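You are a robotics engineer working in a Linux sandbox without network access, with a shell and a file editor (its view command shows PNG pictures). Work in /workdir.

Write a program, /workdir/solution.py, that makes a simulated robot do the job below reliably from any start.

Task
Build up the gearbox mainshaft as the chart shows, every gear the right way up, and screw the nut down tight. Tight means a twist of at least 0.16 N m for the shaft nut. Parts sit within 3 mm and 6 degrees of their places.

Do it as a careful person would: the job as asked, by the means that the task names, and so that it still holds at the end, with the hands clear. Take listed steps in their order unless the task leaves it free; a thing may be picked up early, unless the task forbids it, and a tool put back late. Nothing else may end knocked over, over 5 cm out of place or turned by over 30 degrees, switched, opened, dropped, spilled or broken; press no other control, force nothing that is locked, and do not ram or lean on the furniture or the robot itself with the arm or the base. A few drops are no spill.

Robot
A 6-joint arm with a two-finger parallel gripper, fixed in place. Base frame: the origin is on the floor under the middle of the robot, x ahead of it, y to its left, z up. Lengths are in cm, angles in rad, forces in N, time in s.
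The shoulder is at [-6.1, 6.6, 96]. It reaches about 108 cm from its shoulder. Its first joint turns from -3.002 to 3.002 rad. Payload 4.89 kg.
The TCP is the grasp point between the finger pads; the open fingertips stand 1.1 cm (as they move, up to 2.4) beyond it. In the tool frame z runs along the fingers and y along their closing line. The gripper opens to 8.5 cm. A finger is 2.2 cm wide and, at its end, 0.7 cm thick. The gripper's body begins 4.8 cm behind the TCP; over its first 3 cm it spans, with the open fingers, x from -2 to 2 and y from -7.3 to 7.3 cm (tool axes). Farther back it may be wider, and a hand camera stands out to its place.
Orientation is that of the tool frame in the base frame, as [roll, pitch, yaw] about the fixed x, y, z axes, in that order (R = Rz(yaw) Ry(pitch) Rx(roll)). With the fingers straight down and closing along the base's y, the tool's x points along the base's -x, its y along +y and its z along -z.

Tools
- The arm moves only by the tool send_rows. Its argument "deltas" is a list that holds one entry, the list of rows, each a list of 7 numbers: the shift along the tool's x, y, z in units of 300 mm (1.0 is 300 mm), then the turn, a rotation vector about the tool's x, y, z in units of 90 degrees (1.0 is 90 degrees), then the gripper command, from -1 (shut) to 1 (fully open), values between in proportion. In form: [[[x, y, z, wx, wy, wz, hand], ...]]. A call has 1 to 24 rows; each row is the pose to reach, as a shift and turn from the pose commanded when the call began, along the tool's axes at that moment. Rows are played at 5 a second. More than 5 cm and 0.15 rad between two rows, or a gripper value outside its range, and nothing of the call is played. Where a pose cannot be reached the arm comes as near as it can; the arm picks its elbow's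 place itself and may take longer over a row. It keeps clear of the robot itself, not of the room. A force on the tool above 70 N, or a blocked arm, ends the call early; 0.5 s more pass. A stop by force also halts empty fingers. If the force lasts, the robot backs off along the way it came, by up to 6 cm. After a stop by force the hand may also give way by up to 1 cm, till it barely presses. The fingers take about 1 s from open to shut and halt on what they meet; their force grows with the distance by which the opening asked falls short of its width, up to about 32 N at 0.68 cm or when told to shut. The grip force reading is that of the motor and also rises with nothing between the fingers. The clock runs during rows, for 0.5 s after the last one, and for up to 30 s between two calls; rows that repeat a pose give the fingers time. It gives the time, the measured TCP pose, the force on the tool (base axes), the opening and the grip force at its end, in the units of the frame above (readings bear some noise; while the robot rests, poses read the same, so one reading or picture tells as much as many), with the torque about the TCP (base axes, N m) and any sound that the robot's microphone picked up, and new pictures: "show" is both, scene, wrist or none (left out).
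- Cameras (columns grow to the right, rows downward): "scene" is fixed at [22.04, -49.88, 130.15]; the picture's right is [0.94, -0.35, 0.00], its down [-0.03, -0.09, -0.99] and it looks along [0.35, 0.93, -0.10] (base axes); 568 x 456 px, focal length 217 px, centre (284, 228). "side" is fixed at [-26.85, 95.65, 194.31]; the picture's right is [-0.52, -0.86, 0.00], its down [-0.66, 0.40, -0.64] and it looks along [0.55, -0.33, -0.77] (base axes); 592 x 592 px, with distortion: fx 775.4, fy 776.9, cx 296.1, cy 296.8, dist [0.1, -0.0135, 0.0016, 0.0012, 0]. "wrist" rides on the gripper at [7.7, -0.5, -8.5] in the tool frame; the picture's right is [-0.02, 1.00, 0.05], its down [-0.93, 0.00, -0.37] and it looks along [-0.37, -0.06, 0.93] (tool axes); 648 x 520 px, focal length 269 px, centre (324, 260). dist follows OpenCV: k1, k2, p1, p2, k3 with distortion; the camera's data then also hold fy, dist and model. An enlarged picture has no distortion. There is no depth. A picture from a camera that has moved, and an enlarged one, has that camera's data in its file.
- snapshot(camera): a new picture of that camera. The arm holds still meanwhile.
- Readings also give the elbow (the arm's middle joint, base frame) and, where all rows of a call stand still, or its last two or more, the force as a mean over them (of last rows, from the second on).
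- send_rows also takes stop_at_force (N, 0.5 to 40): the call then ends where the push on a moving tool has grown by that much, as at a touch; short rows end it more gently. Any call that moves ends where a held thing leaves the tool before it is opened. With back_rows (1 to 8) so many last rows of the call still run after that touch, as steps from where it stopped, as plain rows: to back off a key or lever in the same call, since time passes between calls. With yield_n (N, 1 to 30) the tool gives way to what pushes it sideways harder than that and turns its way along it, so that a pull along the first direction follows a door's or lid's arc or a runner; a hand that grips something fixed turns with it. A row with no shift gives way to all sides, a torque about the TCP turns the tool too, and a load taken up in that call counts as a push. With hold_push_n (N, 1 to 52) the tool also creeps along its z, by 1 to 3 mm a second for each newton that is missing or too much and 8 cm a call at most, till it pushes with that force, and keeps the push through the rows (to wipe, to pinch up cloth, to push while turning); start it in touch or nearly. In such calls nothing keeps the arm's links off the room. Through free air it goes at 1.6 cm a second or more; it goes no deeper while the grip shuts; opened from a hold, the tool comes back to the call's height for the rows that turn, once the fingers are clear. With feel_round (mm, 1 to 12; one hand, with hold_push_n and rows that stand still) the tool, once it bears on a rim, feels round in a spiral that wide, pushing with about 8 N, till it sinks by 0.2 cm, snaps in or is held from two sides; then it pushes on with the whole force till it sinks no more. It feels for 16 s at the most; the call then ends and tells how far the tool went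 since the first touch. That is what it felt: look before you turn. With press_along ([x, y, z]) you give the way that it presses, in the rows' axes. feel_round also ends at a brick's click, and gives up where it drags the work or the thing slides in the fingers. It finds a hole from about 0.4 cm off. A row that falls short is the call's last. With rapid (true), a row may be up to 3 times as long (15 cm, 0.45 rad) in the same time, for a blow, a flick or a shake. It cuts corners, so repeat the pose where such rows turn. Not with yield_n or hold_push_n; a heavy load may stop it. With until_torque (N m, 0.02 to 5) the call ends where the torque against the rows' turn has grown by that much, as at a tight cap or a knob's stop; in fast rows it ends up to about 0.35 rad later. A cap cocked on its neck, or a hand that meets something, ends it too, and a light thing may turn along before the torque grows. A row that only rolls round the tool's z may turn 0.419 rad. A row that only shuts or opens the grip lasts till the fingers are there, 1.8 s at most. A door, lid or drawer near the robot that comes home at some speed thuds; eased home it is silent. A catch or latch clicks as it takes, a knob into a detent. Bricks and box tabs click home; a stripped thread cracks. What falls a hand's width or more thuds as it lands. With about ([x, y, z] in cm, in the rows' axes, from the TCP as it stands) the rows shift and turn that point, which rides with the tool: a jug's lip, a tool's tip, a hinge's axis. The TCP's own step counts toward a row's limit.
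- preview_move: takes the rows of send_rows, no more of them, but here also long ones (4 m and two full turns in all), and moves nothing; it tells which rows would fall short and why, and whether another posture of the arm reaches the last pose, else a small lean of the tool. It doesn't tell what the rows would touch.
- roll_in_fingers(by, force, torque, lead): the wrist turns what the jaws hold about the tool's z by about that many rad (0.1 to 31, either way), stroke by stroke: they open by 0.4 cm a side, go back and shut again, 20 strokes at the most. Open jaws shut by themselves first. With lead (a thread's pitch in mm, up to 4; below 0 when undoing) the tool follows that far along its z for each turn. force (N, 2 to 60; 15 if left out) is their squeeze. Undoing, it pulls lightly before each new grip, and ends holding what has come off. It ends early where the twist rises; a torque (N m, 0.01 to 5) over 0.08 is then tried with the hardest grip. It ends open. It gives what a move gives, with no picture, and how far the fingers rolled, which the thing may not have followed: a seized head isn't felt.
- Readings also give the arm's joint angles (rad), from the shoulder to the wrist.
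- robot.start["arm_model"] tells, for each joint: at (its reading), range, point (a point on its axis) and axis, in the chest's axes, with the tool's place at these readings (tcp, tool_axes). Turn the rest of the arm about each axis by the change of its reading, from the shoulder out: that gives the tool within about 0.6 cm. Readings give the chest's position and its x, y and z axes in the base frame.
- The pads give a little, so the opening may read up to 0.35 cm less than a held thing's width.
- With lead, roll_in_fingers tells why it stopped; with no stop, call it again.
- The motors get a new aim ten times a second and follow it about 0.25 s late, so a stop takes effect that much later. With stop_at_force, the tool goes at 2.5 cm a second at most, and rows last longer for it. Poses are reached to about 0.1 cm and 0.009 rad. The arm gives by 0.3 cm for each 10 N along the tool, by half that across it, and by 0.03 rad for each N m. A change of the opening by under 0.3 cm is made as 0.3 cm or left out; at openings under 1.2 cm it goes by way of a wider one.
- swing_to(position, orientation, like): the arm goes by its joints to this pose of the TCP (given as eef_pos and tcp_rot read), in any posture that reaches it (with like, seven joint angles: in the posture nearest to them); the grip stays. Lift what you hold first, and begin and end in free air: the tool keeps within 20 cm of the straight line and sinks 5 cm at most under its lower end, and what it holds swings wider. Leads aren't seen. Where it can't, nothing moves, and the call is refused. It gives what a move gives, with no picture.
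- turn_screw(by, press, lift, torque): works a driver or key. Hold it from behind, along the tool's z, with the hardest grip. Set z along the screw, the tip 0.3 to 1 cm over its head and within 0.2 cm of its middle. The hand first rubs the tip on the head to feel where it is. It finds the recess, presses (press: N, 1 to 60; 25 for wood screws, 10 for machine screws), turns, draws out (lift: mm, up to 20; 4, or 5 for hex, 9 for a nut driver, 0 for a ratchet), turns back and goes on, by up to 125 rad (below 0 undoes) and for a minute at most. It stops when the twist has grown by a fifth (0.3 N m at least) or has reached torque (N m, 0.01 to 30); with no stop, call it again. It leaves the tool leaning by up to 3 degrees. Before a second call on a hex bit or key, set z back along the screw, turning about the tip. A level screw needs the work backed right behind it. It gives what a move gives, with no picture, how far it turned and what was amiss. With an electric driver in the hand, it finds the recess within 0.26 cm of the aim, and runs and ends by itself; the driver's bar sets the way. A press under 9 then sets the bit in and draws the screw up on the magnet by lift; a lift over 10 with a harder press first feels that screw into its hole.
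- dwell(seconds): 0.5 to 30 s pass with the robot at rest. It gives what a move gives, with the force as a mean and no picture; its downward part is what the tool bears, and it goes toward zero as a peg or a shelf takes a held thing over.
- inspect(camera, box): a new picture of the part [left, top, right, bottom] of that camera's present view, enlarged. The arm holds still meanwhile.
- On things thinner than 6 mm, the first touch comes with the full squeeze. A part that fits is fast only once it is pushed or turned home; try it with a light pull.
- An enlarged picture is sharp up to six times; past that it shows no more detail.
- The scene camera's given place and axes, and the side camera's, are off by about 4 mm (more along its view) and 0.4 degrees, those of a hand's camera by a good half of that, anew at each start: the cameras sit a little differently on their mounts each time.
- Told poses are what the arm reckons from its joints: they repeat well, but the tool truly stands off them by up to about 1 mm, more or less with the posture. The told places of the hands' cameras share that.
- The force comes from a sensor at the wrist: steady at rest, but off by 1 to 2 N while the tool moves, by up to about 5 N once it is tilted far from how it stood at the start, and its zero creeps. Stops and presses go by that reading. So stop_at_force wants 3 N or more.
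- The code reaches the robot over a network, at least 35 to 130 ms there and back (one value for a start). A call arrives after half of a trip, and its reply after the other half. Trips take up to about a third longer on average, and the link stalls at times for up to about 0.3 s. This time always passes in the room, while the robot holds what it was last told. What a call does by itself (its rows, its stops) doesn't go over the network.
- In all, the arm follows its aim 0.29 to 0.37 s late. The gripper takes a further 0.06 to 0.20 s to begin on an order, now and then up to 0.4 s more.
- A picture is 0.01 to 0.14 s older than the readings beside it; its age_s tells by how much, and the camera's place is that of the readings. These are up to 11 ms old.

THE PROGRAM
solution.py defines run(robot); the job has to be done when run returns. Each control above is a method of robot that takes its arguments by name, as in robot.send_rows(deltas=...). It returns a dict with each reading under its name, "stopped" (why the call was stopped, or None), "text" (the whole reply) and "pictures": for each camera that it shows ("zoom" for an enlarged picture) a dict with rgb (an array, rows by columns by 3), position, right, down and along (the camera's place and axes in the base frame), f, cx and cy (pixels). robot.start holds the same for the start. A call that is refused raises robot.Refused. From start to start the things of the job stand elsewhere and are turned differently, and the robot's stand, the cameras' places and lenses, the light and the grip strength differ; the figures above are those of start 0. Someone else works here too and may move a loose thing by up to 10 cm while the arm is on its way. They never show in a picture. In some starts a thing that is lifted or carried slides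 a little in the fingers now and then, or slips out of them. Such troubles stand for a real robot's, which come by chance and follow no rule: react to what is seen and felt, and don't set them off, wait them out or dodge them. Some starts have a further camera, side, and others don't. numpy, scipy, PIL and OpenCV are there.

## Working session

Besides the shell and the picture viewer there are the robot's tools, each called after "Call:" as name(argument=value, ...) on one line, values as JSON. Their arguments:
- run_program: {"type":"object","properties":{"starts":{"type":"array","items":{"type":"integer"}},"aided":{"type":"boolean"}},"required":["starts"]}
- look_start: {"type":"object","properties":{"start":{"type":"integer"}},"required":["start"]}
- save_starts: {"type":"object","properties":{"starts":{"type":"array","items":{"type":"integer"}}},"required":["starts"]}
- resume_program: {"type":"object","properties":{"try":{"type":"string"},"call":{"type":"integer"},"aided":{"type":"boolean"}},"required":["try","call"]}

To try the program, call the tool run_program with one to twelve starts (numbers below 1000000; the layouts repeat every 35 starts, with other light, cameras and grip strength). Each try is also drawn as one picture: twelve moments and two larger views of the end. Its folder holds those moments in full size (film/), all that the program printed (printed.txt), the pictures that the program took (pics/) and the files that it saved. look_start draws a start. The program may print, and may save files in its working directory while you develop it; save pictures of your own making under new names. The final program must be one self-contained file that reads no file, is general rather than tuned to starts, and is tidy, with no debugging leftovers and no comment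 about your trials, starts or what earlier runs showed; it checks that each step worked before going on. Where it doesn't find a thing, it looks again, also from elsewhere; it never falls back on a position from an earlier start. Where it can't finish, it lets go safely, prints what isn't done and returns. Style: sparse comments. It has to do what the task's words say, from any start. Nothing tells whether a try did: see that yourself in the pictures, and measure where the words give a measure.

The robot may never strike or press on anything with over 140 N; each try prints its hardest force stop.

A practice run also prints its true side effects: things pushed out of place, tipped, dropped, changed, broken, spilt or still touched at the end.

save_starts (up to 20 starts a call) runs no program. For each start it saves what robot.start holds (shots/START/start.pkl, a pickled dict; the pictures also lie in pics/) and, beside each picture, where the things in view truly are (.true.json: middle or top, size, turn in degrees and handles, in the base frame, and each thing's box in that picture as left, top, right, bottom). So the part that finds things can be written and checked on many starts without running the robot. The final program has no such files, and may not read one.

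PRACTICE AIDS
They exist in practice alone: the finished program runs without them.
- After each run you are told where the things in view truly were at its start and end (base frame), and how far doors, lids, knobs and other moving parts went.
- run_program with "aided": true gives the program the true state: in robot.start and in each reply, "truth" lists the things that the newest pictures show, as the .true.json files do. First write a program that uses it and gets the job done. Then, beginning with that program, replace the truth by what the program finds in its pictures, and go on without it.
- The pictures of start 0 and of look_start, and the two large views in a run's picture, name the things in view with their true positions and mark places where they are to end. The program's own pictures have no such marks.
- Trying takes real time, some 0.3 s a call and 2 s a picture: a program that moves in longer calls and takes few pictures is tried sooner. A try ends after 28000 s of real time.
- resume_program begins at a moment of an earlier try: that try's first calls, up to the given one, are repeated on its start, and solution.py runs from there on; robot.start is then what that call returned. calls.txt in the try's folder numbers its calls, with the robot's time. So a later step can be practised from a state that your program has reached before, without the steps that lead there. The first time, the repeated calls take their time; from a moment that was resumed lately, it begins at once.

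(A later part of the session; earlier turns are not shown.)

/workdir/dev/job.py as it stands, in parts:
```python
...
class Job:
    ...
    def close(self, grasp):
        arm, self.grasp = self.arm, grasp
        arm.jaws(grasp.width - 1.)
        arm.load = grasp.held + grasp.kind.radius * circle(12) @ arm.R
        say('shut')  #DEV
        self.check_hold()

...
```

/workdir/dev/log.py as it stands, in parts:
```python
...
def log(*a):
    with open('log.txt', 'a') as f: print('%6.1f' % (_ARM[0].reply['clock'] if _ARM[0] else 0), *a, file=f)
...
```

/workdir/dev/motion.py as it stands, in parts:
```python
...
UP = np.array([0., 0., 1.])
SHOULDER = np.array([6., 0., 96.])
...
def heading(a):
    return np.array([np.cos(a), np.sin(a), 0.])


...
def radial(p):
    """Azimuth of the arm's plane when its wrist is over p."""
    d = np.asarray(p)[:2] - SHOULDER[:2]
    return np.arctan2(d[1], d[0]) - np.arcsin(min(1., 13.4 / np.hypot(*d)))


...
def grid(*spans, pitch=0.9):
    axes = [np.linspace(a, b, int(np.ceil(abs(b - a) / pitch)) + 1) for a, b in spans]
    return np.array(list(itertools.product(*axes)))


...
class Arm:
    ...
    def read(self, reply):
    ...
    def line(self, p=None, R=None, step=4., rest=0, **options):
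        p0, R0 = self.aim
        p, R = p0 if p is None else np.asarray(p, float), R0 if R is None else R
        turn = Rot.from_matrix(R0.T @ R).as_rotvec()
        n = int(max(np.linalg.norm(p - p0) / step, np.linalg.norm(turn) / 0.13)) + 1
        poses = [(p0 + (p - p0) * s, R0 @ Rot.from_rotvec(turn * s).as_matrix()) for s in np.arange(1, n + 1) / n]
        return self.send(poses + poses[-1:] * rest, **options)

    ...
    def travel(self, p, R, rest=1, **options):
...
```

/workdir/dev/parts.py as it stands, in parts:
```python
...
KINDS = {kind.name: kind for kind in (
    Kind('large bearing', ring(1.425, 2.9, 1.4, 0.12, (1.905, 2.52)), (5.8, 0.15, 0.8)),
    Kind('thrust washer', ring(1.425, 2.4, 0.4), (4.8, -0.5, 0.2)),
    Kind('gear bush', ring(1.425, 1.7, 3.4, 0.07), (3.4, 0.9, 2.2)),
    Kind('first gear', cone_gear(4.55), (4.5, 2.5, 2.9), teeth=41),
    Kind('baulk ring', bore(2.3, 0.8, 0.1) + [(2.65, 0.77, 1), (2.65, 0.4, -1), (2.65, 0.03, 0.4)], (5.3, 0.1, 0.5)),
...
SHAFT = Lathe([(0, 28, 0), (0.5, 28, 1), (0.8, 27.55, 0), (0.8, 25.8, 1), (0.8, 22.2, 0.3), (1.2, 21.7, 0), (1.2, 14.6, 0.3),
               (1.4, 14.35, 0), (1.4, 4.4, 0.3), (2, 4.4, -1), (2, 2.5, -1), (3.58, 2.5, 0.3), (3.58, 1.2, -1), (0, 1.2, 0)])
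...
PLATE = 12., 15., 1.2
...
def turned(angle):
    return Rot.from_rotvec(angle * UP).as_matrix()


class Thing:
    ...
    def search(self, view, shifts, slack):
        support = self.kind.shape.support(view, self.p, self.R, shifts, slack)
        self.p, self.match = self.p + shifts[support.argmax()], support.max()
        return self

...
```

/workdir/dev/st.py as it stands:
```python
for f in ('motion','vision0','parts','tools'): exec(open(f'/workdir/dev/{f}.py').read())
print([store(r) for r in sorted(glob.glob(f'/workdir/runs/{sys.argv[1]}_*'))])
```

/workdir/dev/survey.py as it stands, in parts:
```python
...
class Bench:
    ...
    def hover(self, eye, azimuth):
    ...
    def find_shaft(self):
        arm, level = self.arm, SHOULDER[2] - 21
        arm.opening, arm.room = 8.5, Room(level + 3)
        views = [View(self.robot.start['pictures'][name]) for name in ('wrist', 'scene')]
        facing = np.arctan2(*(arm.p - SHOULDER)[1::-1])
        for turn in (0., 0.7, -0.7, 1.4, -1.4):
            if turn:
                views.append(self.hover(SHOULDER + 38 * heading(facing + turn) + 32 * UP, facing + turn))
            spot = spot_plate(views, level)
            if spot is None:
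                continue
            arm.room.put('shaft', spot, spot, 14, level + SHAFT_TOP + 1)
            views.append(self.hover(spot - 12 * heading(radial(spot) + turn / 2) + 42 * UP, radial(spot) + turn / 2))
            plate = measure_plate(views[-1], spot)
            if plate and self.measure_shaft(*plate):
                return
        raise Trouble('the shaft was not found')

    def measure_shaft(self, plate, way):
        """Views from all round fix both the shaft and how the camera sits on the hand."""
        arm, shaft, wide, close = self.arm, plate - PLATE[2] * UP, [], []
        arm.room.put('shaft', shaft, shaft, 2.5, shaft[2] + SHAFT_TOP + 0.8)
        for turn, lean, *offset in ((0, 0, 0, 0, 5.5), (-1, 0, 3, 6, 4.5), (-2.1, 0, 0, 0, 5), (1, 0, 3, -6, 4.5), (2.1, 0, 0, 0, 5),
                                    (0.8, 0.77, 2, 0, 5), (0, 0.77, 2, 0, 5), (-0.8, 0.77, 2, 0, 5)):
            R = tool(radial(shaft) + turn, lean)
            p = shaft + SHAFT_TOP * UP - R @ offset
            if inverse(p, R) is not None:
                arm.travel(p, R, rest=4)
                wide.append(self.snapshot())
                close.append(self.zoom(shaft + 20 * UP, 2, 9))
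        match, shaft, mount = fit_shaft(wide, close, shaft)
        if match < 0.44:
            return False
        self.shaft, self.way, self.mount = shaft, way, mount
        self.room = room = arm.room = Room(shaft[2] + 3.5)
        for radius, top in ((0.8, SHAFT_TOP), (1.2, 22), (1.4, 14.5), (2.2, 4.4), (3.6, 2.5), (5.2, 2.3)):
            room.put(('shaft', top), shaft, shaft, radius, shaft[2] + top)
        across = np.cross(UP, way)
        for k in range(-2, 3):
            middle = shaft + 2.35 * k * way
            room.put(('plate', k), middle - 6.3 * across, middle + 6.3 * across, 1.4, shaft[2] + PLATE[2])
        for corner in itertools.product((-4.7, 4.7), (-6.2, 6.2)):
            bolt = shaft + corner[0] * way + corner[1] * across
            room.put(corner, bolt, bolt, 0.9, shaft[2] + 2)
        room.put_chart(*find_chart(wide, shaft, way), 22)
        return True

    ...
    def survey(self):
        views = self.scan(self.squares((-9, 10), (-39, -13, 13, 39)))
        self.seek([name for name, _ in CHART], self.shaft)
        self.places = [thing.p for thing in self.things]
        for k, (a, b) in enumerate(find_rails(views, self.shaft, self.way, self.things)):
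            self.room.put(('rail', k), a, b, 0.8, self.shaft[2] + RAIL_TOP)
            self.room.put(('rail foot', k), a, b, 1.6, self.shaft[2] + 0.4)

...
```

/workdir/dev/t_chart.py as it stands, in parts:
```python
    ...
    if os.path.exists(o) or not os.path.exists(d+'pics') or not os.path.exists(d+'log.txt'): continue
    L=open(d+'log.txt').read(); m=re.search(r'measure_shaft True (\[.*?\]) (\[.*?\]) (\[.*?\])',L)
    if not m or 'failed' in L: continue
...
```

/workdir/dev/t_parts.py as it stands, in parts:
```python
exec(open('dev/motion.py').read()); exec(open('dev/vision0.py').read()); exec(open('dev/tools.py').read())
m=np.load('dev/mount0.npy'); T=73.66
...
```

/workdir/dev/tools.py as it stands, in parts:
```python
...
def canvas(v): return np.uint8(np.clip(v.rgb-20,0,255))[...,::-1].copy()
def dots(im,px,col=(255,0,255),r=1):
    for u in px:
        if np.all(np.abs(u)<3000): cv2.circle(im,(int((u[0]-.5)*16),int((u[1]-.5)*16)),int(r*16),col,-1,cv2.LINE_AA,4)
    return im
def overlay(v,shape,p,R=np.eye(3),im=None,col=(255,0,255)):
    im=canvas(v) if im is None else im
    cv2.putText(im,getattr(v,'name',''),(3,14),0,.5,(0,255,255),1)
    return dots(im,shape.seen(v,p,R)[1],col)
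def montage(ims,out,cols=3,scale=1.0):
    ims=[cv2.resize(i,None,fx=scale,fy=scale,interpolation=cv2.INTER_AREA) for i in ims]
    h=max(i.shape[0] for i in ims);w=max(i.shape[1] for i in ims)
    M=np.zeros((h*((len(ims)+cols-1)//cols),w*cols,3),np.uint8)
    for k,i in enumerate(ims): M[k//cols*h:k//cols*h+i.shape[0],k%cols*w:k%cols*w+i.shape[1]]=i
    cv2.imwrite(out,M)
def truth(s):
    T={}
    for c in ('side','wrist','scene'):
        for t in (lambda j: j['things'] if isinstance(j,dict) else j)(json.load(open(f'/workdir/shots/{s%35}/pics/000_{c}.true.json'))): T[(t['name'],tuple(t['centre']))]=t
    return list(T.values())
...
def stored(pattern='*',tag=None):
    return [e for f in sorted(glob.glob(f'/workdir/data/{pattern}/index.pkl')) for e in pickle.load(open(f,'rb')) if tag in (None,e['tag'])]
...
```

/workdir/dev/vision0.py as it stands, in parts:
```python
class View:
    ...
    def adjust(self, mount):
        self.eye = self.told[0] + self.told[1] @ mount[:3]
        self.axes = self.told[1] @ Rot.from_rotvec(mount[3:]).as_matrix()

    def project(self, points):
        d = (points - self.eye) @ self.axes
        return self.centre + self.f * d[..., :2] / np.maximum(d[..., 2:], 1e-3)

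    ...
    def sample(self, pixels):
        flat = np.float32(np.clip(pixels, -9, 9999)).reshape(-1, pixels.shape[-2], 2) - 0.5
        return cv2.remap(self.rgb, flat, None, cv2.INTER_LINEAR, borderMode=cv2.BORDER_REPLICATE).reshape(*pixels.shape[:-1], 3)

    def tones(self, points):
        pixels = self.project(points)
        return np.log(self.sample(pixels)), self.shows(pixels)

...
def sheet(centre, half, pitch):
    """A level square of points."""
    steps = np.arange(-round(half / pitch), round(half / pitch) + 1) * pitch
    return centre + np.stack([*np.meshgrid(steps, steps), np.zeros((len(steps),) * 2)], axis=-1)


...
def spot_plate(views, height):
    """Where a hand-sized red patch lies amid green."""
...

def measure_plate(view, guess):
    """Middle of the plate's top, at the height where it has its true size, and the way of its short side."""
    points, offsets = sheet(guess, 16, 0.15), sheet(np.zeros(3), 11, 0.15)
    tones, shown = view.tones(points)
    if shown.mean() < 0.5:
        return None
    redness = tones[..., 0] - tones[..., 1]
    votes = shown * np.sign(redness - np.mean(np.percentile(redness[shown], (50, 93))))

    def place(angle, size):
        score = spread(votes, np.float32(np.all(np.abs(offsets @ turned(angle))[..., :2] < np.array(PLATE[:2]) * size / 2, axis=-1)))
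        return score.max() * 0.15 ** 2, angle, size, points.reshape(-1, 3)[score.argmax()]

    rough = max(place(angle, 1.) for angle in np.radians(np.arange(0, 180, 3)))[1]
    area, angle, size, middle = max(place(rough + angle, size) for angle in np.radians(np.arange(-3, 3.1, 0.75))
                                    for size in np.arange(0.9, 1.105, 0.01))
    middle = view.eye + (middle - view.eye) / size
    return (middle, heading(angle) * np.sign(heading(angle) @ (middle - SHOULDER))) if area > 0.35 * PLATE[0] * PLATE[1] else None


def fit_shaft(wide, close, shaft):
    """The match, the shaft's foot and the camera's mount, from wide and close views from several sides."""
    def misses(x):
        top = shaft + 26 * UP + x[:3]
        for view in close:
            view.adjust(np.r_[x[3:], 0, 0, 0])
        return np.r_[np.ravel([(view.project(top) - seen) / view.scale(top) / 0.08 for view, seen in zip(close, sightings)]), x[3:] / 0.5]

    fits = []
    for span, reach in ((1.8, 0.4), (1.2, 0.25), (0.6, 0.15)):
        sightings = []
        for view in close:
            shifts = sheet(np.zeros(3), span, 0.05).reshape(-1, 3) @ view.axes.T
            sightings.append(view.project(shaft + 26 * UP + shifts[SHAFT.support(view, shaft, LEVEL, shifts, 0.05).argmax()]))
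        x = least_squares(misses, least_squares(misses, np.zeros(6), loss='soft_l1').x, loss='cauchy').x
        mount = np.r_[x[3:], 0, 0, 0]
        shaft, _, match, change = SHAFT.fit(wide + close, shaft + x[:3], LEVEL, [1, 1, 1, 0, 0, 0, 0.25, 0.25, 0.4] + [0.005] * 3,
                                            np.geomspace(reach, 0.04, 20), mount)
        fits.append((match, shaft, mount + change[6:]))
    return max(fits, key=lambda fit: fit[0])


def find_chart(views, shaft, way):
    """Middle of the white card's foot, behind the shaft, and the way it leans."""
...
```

```bash
cd /workdir; python3 dev/st.py 013; cp -r runs/013_start14 data/full013_14; cut -c1-200 runs/013_start14/log.txt | head -14; grep -n -i "stop\|force" runs/013_start14/calls.txt | head -12 | cut -c1-200; head -12 runs/013_start14/calls.txt | cut -c1-150; ls runs/013_start14/pics | head -20 | tr '\n' ' '; grep -h "DROP\|setback" runs/013_*/log.txt | cut -c8- | sed 's/DROP //' | sort | awk '{printf "%s; ", $0} END {print ""}' | sed 's/ from / /g; s/ went / w/g; s/ tilt / t/g; s/ shaft / s/g; s/ z / z/g'
```

```text
[34, 28, 9, 21, 0, 13, 24, 20]
  29.9 fit_shaft 0.38
  29.9 measure_shaft failed
  70.4 fit_shaft 0.37
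  70.4 measure_shaft failed
 111.0 fit_shaft 0.34
 111.0 measure_shaft failed
 158.6 fit_shaft 0.17
 158.6 measure_shaft failed
 202.4 fit_shaft 0.33
 202.4 measure_shaft failed
 202.4 Traceback (most recent call last):
  File "solution.py", line 1231, in run
    b.find_shaft(); b.survey()
    ~~~~~~~~~~~~^^
1 2.5 s send_rows
2 2.5 s snapshot
3 5.5 s send_rows
4 5.6 s snapshot
5 5.7 s inspect
6 8.9 s send_rows
7 9.0 s snapshot
8 9.1 s inspect
9 12.5 s send_rows
10 12.6 s snapshot
11 12.7 s inspect
12 17.6 s send_rows
000_scene.json 000_scene.png 000_side.json 000_side.png 000_wrist.json 000_wrist.png 002_wrist.json 002_wrist.png 005_wrist.json 005_wrist.png 006_zoom.json 006_zoom.png 008_wrist.json 008_wrist.png 009_zoom.json 009_zoom.png 012_wrist.json 012_wrist.png 013_zoom.json 013_zoom.png baulk ring 12 w1.2 z0.10 t0 s13; baulk ring 15 unseen; baulk ring 16 w1.0 z0.04 t0 s23; baulk ring 19 w2.7 z1.00 t20 s40; baulk ring 23 unseen; baulk ring 29 unseen; baulk ring 33 unseen; baulk ring 33 w3.0 z0.72 t174 s9; baulk ring 33 w5.9 z0.44 t10 s8; baulk ring 34 w2.3 z0.55 t168 s9; blue shim 17 w0.7 z0.25 t7 s33; blue shim 22 unseen; blue shim 29 unseen; blue shim 32 w3.4 z0.02 t180 s14; blue shim 36 w36.8 z0.04 t180 s45; blue shim 38 unseen; fifth gear 12 unseen; fifth gear 14 unseen; fifth gear 21 unseen; fifth gear 30 w2.1 z1.30 t33 s13; fifth gear 34 unseen; first gear 30 unseen; first gear 35 w16.8 z0.02 t0 s26; first gear 35 w6.5 z0.15 t4 s21; fourth gear 12 w4.9 z0.02 t180 s19; fourth gear 20 unseen; fourth gear 21 w2.0 z0.65 t13 s10; fourth gear 29 unseen; fourth gear 34 unseen; fourth gear 36 w1.5 z0.04 t0 s14; gear bush 22 w10.0 z1.25 t124 s15; gear bush 25 w17.3 z0.05 t0 s43; gear bush 29 unseen; gear bush 35 unseen; gear bush 36 w19.5 z0.10 t0 s20; large bearing 12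 unseen; large bearing 13 w0.9 z0.10 t0 s11; large bearing 28 unseen; large bearing 33 w4.0 z0.04 t0 s13; large bearing 34 unseen; lock washer 24 unseen; lock washer 31 unseen; lock washer 34 unseen; lock washer 35 unseen; narrow spacer 12 w2.6 z0.10 t180 s17; narrow spacer 34 unseen; narrow spacer 34 w29.6 z-73.98 t180 s36; narrow spacer 35 w10.2 z0.04 t0 s9; second gear 33 unseen; second gear 33 w2.5 z-0.06 t0 s11; second gear 33 w45.3 z-73.90 t0 s51; setback it is not in the fingers; setback it is not in the fingers; setback it is not in the fingers; setback it is not in the fingers; setback it is not in the fingers; setback it is not where it lay; setback it is not where it lay; setback it is not where it lay; setback it is not where it lay; setback it is not where it lay; setback it is not where it lay; setback it is not where it lay; setback the hand met something; snut 15 unseen; snut 24 unseen; snut 26 unseen; snut 34 unseen; snut 34 unseen; small bearing 13 w3.5 z0.02 t0 s25; small bearing 20 w0.8 z0.05 t0 s23; small bearing 24 unseen; small bearing 28 unseen; small bearing 30 unseen; synchro hub 15 unseen; synchro hub 18 unseen; synchro hub 21 unseen; synchro hub 29 w1.3 z0.10 t0 s18; synchro hub 29 w4.4 z0.04 t180 s13; synchro hub 33 w2.2 z0.85 t16 s8; third gear 24 unseen; third gear 32 w1.1 z0.05 t0 s15; third gear 34 unseen; thrust washer 23 unseen; thrust washer 29 unseen; thrust washer 31 unseen; thrust washer 34 w14.0 z0.95 t23 s9; thrust washer 35 unseen; thrust washer 35 w2.0 z3.20 t22 s17; thrust washer 36 unseen; thrust washer 36 unseen; wide spacer 27 w25.0 z0.62 t154 s33; wide spacer 28 unseen; wide spacer 33 unseen; wide spacer 33 w14.7 z0.10 t180 s23; wide spacer 34 w37.9 z-73.15 t90 s34; 
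```

View /workdir/runs/013_start14/film.png

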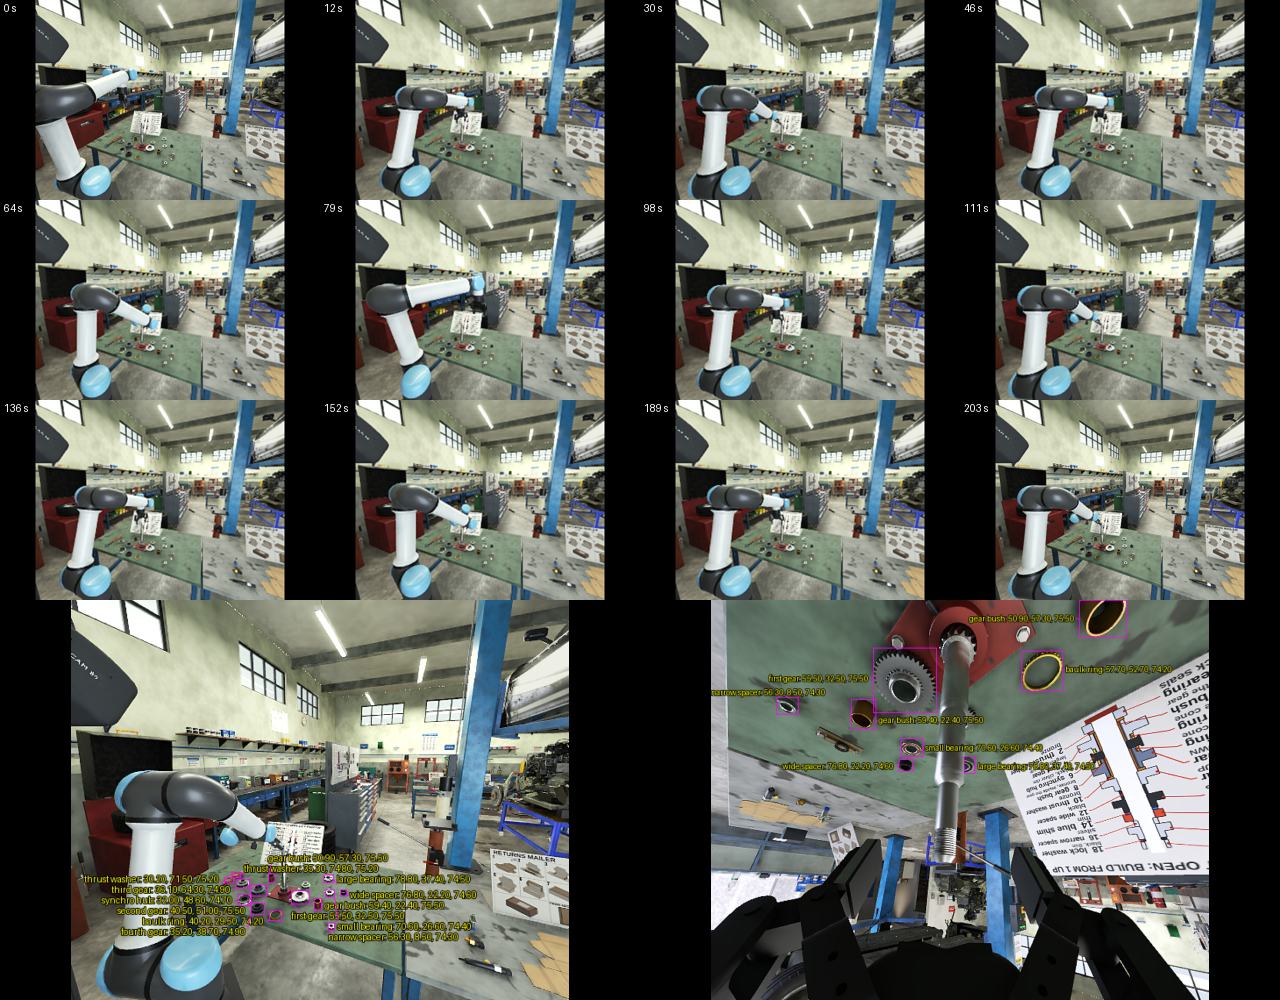

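```bash
cd /workdir; cat > /tmp/a.py <<'E'
for f in ('motion','vision0','parts','tools'): exec(open(f'/workdir/dev/{f}.py').read())
F=sorted(glob.glob('/workdir/data/full013_14/pics/*.png'))[3:]
views=[V('/workdir/data/full013_14/pics/000_'+n) for n in ('wrist','scene')]
print(len(F)); ims=[]
k=0
for r in range(5):
    if r: views.append(V(F[k])); k+=1
    spot=spot_plate(views,75.); views.append(V(F[k])); k+=1
    pl=measure_plate(views[-1],spot); print(r,spot,pl)
    wide=[V(f) for f in F[k:k+16:2]]; close=[V(f) for f in F[k+1:k+16:2]]; k+=16
    if r in(0,3): ims.append(dots(canvas(views[-1]),views[-1].project(pl[0]+grid((-6,6),(-7.5,7.5),(0,0),pitch=3)@np.array([pl[1],np.cross(UP,pl[1]),UP]))))
    if r==0:
        m,s,mount=fit_shaft(wide,close,pl[0]-1.2*UP); print(m,s,mount)
        for v in wide+close: v.adjust(mount)
        ims+=[overlay(v,SHAFT,s) for v in (close[0],close[3],close[6],wide[6])]
    if k>=len(F)-17: break
montage(ims,'/tmp/m.png',3,.75)
E
python3 /tmp/a.py; cat runs/013_start14/printed.txt | head
```

```text
89
0 [51. 42. 75.] (array([51.69, 42.61, 70.84]), array([0.87, 0.5 , 0.  ]))
0.38089989987669354 [51.34 41.6  71.45] [ 0.01 -0.15 -0.69  0.   -0.   -0.  ]
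1 [51. 42. 75.] (array([51.34, 43.03, 70.33]), array([0.87, 0.5 , 0.  ]))
2 [51. 42. 75.] (array([51.98, 42.24, 70.33]), array([0.87, 0.5 , 0.  ]))
3 [51. 42. 75.] (array([50.77, 43.25, 70.34]), array([0.86, 0.51, 0.  ]))
4 [51. 41. 75.] (array([51.98, 41.75, 70.33]), array([0.87, 0.49, 0.  ]))
FAILED Trouble('the shaft was not found')
```

View /tmp/m.png

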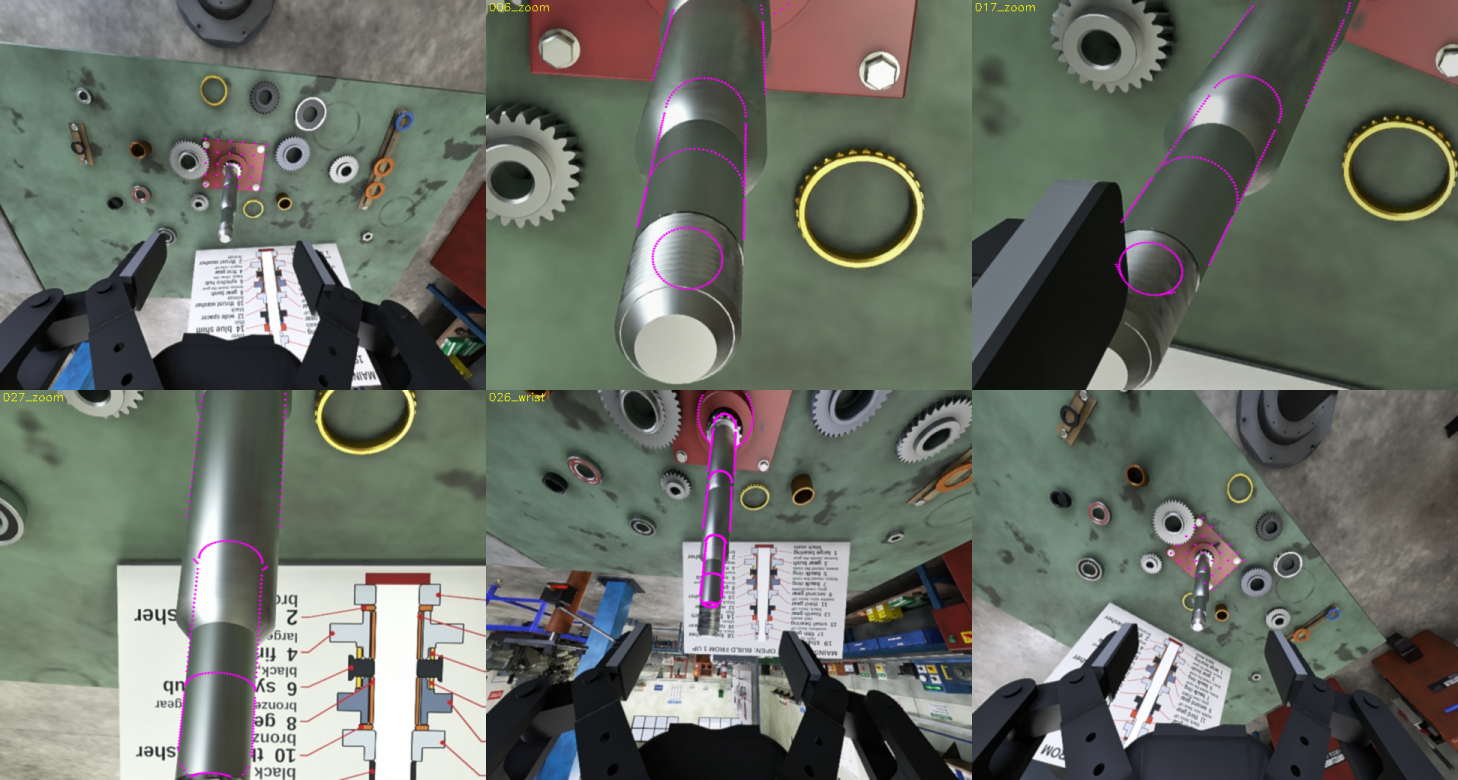

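```bash
cd /workdir; python3 - <<'E'
import re
s=open('dev/vision0.py').read()
a=s.index('def measure_plate'); b=s.index('def fit_shaft')
s=s[:a]+'''def measure_plate(views, guess):
    """Middle of the plate's top and the way of its short side, by where its red ends in each view."""
    corners = np.array([(-1, -1, 0), (1, -1, 0), (1, 1, 0), (-1, 1, 0), (-1, -1, 0)]) * PLATE / 2
    rim = np.vstack([np.linspace(a, b, 12)[1:-1] for a, b in zip(corners, corners[1:])])
    inward = np.repeat([(0, 1, 0), (-1, 0, 0), (0, -1, 0), (1, 0, 0)], 10, axis=0)

    def place(middles, angle, slack):
        score = 0
        for view in views:
            (inner, shown), (outer, _) = (view.tones(middles[:, None] + (rim + step * inward) @ turned(angle).T) for step in (slack, -slack))
            score += (shown * np.clip((inner - outer) @ [1, -1, 0] / 0.3, -1, 1)).mean(1) / len(views)
        return score.max(), angle, middles[score.argmax()]

    angle, middle = 0., guess
    for half, rise, pitch, turn, slack in ((6, 0, 0.5, 90, 1.2), (2, 4, 0.3, 6, 0.5), (0.6, 1.2, 0.12, 2, 0.2)):
        middles = middle + grid((-half, half), (-half, half), (-rise, rise), pitch=pitch)
        score, angle, middle = max(place(middles, angle + step, slack) for step in np.radians(np.linspace(-turn, turn, 9 + turn // 3)))
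    return (middle, heading(angle) * np.sign(heading(angle) @ (middle - SHOULDER))) if score > 0.4 else None


'''+s[b:]
open('dev/vision0.py','w').write(s)
s=open('dev/survey.py').read()
s=s.replace('''            views.append(self.hover(spot - 12 * heading(radial(spot) + turn / 2) + 42 * UP, radial(spot) + turn / 2))
            plate = measure_plate(views[-1], spot)
''','''            azimuth = radial(spot) + turn / 2
            views += [self.hover(spot - 15 * heading(azimuth + side) + 43 * UP, azimuth) for side in (-0.9, 0.9)]
            plate = measure_plate(views[-2:], spot)
''').replace('''                arm.travel(p, R, rest=4)
                wide''','''                if not arm.travel(p, R, rest=4):
                    arm.line(arm.p + 8 * UP)
                    return False
                wide''')
open('dev/survey.py','w').write(s)
E
mkdir -p data/hover; for r in runs/*; do n=$(basename $r); if [ -f $r/pics/002_wrist.png ] && [ -f $r/log.txt ]; then mkdir -p data/hover/$n; cp $r/pics/000_wrist.* $r/pics/000_scene.* $r/pics/002_wrist.* $r/log.txt data/hover/$n/; fi; done
cat > dev/t_plate.py <<'E'
for f in ('motion','vision0','parts','tools'): exec(open(f'/workdir/dev/{f}.py').read().replace('return (middle, heading(angle)','print("%.2f"%score,end=" "); return (middle, heading(angle)'))
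for d in sorted(glob.glob('/workdir/data/hover/*')):
    m=re.search(r'measure_shaft True (\[.*?\]) (\[.*?\])',open(d+'/log.txt').read())
    S=np.array(eval(m[1])) if m else np.array([51.3,41.6,73.8])
    spot=spot_plate([V(d+'/000_wrist'),V(d+'/000_scene')],75.); t=time.time()
    p=measure_plate([V(d+'/002_wrist')],spot); print(d[-11:],spot-S,p[0]-S-1.2*UP,'%.1f'%np.degrees(np.cross(p[1],eval(m[2]))[2]) if m else '','%.1fs'%(time.time()-t))
F=sorted(glob.glob('/workdir/data/full013_14/pics/*.png'))[3:]
print(measure_plate([V(F[54]),V(F[72])],np.array([51,42,75.])))
E
python3 dev/t_plate.py
```

```text
0.89 /009_start1 [-1.51  1.11  1.07] [-0.22 -0.08  0.3 ] 0.1 0.8s
0.77 009_start15 [-1.72  1.28  0.73] [-0.18  0.09 -0.51] -0.2 0.7s
0.77 009_start26 [0.11 0.15 0.29] [-0.39  0.72  0.31] -1.9 0.8s
0.79 009_start33 [ 0.49 -1.94  1.99] [-0.18 -0.08  0.03] 0.7 0.8s
0.80 /009_start9 [-1.35 -0.36  1.11] [ 0.1  -0.08 -0.01] -0.1 0.8s
0.82 /010_start0 [-1.23 -0.52  1.38] [-0.32 -0.42  0.9 ] -0.7 0.7s
0.89 /010_start1 [-1.51  1.11  1.07] [-0.22 -0.08  0.42] -0.4 0.7s
0.89 010_start27 [-2.42 -1.75  1.44] [-0.06  0.37 -0.22] 0.3 0.7s
0.80 /010_start9 [-1.36 -0.36  1.11] [ 0.1  -0.07  0.05] 0.4 0.7s
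0.88 011_start27 [-2.42 -1.75  1.44] [-0.06  0.29 -0.15] 0.3 0.7s
0.82 /012_start0 [-1.23 -0.53  1.38] [-0.33 -0.43  0.9 ] -0.7 0.8s
0.89 /012_start1 [-1.51  1.11  1.06] [-0.22 -0.08  0.29] 0.1 0.8s
0.86 /012_start2 [-1.63  1.21  1.53] [-0.53 -0.12 -0.12] -0.4 0.8s
0.85 /012_start4 [-1.3   0.75  0.44] [-0.51 -0.32  0.26] -0.4 0.7s
0.75 /012_start5 [-0.4  -0.91  1.17] [-0.45 -0.24  0.23] -1.6 0.8s
0.88 /012_start6 [-0.27 -1.79  0.72] [-0.3   0.28  0.61] 0.2 0.8s
0.67 /012_start7 [ 0.07 -1.17  1.26] [-0.19  0.12  0.08] 0.1 0.8s
0.80 /012_start9 [-1.36 -0.36  1.11] [ 0.09 -0.08 -0.07] 0.9 0.8s
0.81 013_start10 [-1.16  0.82  1.15] [-0.21 -0.09  0.38] -0.2 0.8s
0.82 013_start11 [-0.07 -0.29  0.41] [-0.4   0.02  0.52] -0.1 0.8s
0.71 013_start12 [ 0.13 -1.64  0.52] [-0.17  0.24  0.23] -0.0 0.7s
0.37 Traceback (most recent call last):
  File "/workdir/dev/t_plate.py", line 6, in <module>
    p=measure_plate([V(d+'/002_wrist')],spot); print(d[-11:],spot-S,p[0]-S-1.2*UP,'%.1f'%np.degrees(np.cross(p[1],eval(m[2]))[2]) if m else '','%.1fs'%(time.time()-t))
                                                                    ~^^^
TypeError: 'NoneType' object is not subscriptable
```

```bash
cd /workdir; python3 - <<'E'
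s=open('dev/vision0.py').read()
a=s.index('    angle, middle = 0., guess'); b=s.index('    return (middle, heading(angle)')
s=s[:a]+'''    def refine(score, angle, middle):
        for half, rise, pitch, turn, slack in ((2, 4, 0.4, 6, 0.55), (0.6, 1.2, 0.12, 3, 0.2)):
            middles = middle + grid((-half, half), (-half, half), (-rise, rise), pitch=pitch)
            score, angle, middle = max(place(middles, angle + step, slack) for step in np.radians(np.linspace(-turn, turn, 9)))
        return score, angle, middle

    rough = sorted(place(sheet(guess, 6, 0.4).reshape(-1, 3), angle, 0.8) for angle in np.radians(np.arange(0, 180, 6)))
    score, angle, middle = max((refine(*choice) for choice in rough[-5:]), key=lambda choice: choice[0])
'''+s[b:]
open('dev/vision0.py','w').write(s)
E
python3 dev/t_plate.py | tail -18
```

```text
0.88 011_start27 [-2.42 -1.75  1.44] [-0.06  0.37 -0.32] 0.7 1.4s
0.88 /012_start0 [-1.23 -0.53  1.38] [-0.2  -0.29  0.26] -0.7 1.4s
0.89 /012_start1 [-1.51  1.11  1.06] [-0.35 -0.09  0.66] 0.0 1.4s
0.86 /012_start2 [-1.63  1.21  1.53] [-0.59 -0.15 -0.07] 0.0 1.7s
0.89 /012_start4 [-1.3   0.75  0.44] [-0.42 -0.21 -0.24] -0.8 1.5s
0.81 /012_start5 [-0.4  -0.91  1.17] [-0.44 -0.27  0.37] -0.0 1.4s
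0.88 /012_start6 [-0.27 -1.79  0.72] [-0.19  0.33  0.44] -0.0 1.5s
0.68 /012_start7 [ 0.07 -1.17  1.26] [-0.09  0.15 -0.14] 0.0 1.7s
0.81 /012_start9 [-1.36 -0.36  1.11] [ 0.12 -0.   -0.09] 0.0 1.5s
0.85 013_start10 [-1.16  0.82  1.15] [-0.12 -0.02 -0.21] -0.0 1.5s
0.83 013_start11 [-0.07 -0.29  0.41] [-0.35  0.07  0.25] 0.0 1.7s
0.70 013_start12 [ 0.13 -1.64  0.52] [-0.15  0.32  0.08] 0.0 1.4s
0.82 013_start13 [ 0.31 -1.64  0.14] [-0.13  0.08  0.38] -0.0 1.4s
0.55 013_start14 [-0.3  0.4  1.2] [0.46 1.44 3.  ]  1.7s
0.80 013_start17 [-1.2   1.29  1.19] [-0.44 -0.07  0.39] -0.0 1.4s
0.89 013_start18 [-0.09  2.21  0.42] [-0.12  0.21 -0.38] 0.0 1.5s
0.83 013_start19 [-1.18 -2.87  1.64] [-0.54 -0.39  0.44] -0.0 1.7s
0.59 (array([51.36, 41.72, 74.96]), array([0.86, 0.51, 0.  ]))
```

```bash
cd /workdir; sed -i 's/if score > 0.4 else None/if score > 0.35 else None/' dev/vision0.py; cat > /tmp/a.py <<'E'
for f in ('motion','vision0','parts','tools'): exec(open(f'/workdir/dev/{f}.py').read().replace('return (middle, heading(angle)','print("%.2f"%score,end=" "); return (middle, heading(angle)'))
F=sorted(glob.glob('/workdir/data/full013_14/pics/*.png'))[3:]
for a,b in ((0,54),(0,72),(18,36),(18,72),(36,54)): print(measure_plate([V(F[a]),V(F[b])],np.array([51,42,75.])))
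v=V(F[0]); t,_=v.tones(sheet(np.array([51.3,41.6,75]),12,.08)); ims=[np.uint8(np.clip(np.exp(t[...,::-1])-20,0,255))]
E=stored('013*','close')
print(len(E)); print([t for t in E[0]['data'][2] if t['name']==E[0]['data'][0]])
for e in E[::2]:
    n,c,T,known,S=e['data']; k=KINDS[n]
    if c[2]-S[2]-k.height/2>.13:
        im=cv2.resize(canvas(EV(e)),None,fx=.58,fy=.58,interpolation=cv2.INTER_AREA)[:,37:338].copy(); cv2.putText(im,e['run'][-2:]+' '+n,(3,14),0,.5,(0,255,255),1); ims.append(im)
montage(ims,'/tmp/m.png',5,1)
E
python3 /tmp/a.py
```

```text
0.59 (array([51.36, 41.84, 74.6 ]), array([0.86, 0.51, 0.  ]))
0.66 (array([51.48, 41.72, 75.  ]), array([0.86, 0.51, 0.  ]))
0.64 (array([51.36, 41.72, 74.96]), array([0.86, 0.51, 0.  ]))
0.62 (array([51.36, 41.72, 74.96]), array([0.86, 0.51, 0.  ]))
0.61 (array([51.36, 41.72, 74.84]), array([0.86, 0.51, 0.  ]))
66
[{'name': 'small bearing', 'centre': [36.2, 77.9, 74.5], 'size': [4.7, 4.7, 1.2], 'yaw': 176.0, 'tilt': 0, 'foot_top_z': [73.9, 75.1]}]
```

View /tmp/m.png

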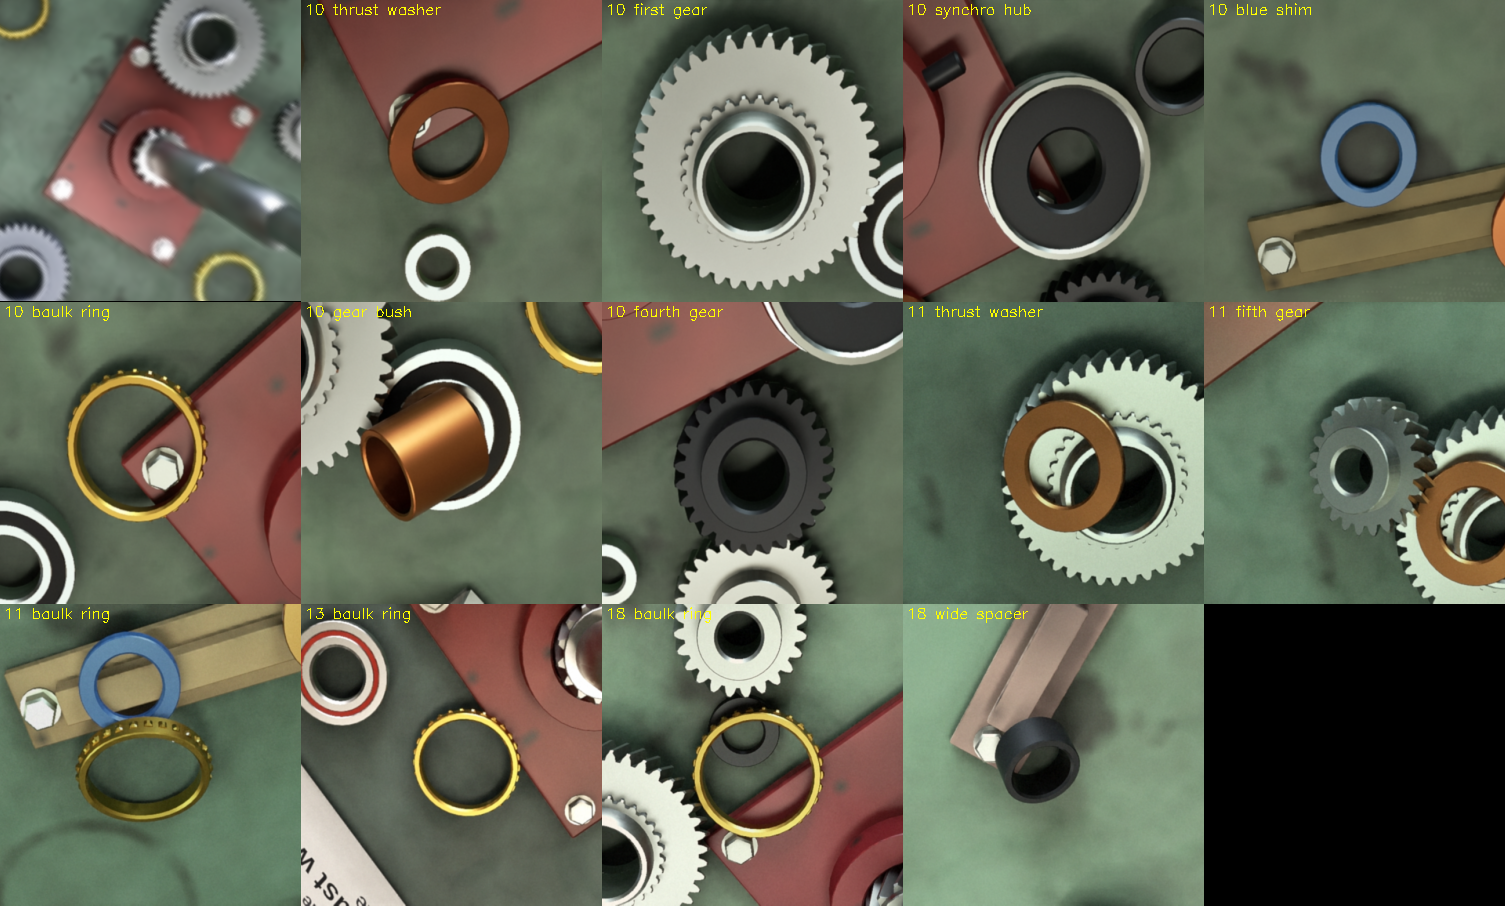

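```bash
cd /workdir; ls data/chart | head -5; ls *.png dev/*.png 2>/dev/null | head; cat > /tmp/a.py <<'E'
for f in ('motion','vision0','parts','tools'): exec(open(f'/workdir/dev/{f}.py').read())
from collections import Counter
print(Counter((t['name'],t.get('tilt')) for s in range(35) for t in truth(s) if t.get('tilt')))
F=sorted(glob.glob('/workdir/runs/013_start13/pics/0*_wrist.png'))[2:10]
m=re.search(r'measure_shaft True (\[.*?\]) (\[.*?\]) (\[.*?\])',open('/workdir/runs/013_start13/log.txt').read())
S,way,mount=[np.array(eval(m[k])) for k in (1,2,3)]
views=[V(f,mount) for f in F]; foot,away=find_chart(views,S,way)
face=np.array([-np.cross(UP,away),-(0.49*away+0.87*UP),UP*0])
P=foot+(sheet(np.zeros(3),21,.06)[100:600]-[0,15,0])@face
montage([np.uint8(np.clip(v.sample(v.project(P))-20,0,255))[...,::-1] for v in views[6:7]],'/tmp/m.png',1,1)
E
python3 /tmp/a.py
```

```text
start0
start1
start27
start33
start9
Counter({('blue shim', 5): 1, ('blue shim', 2): 1, ('blue shim', 6): 1})
```

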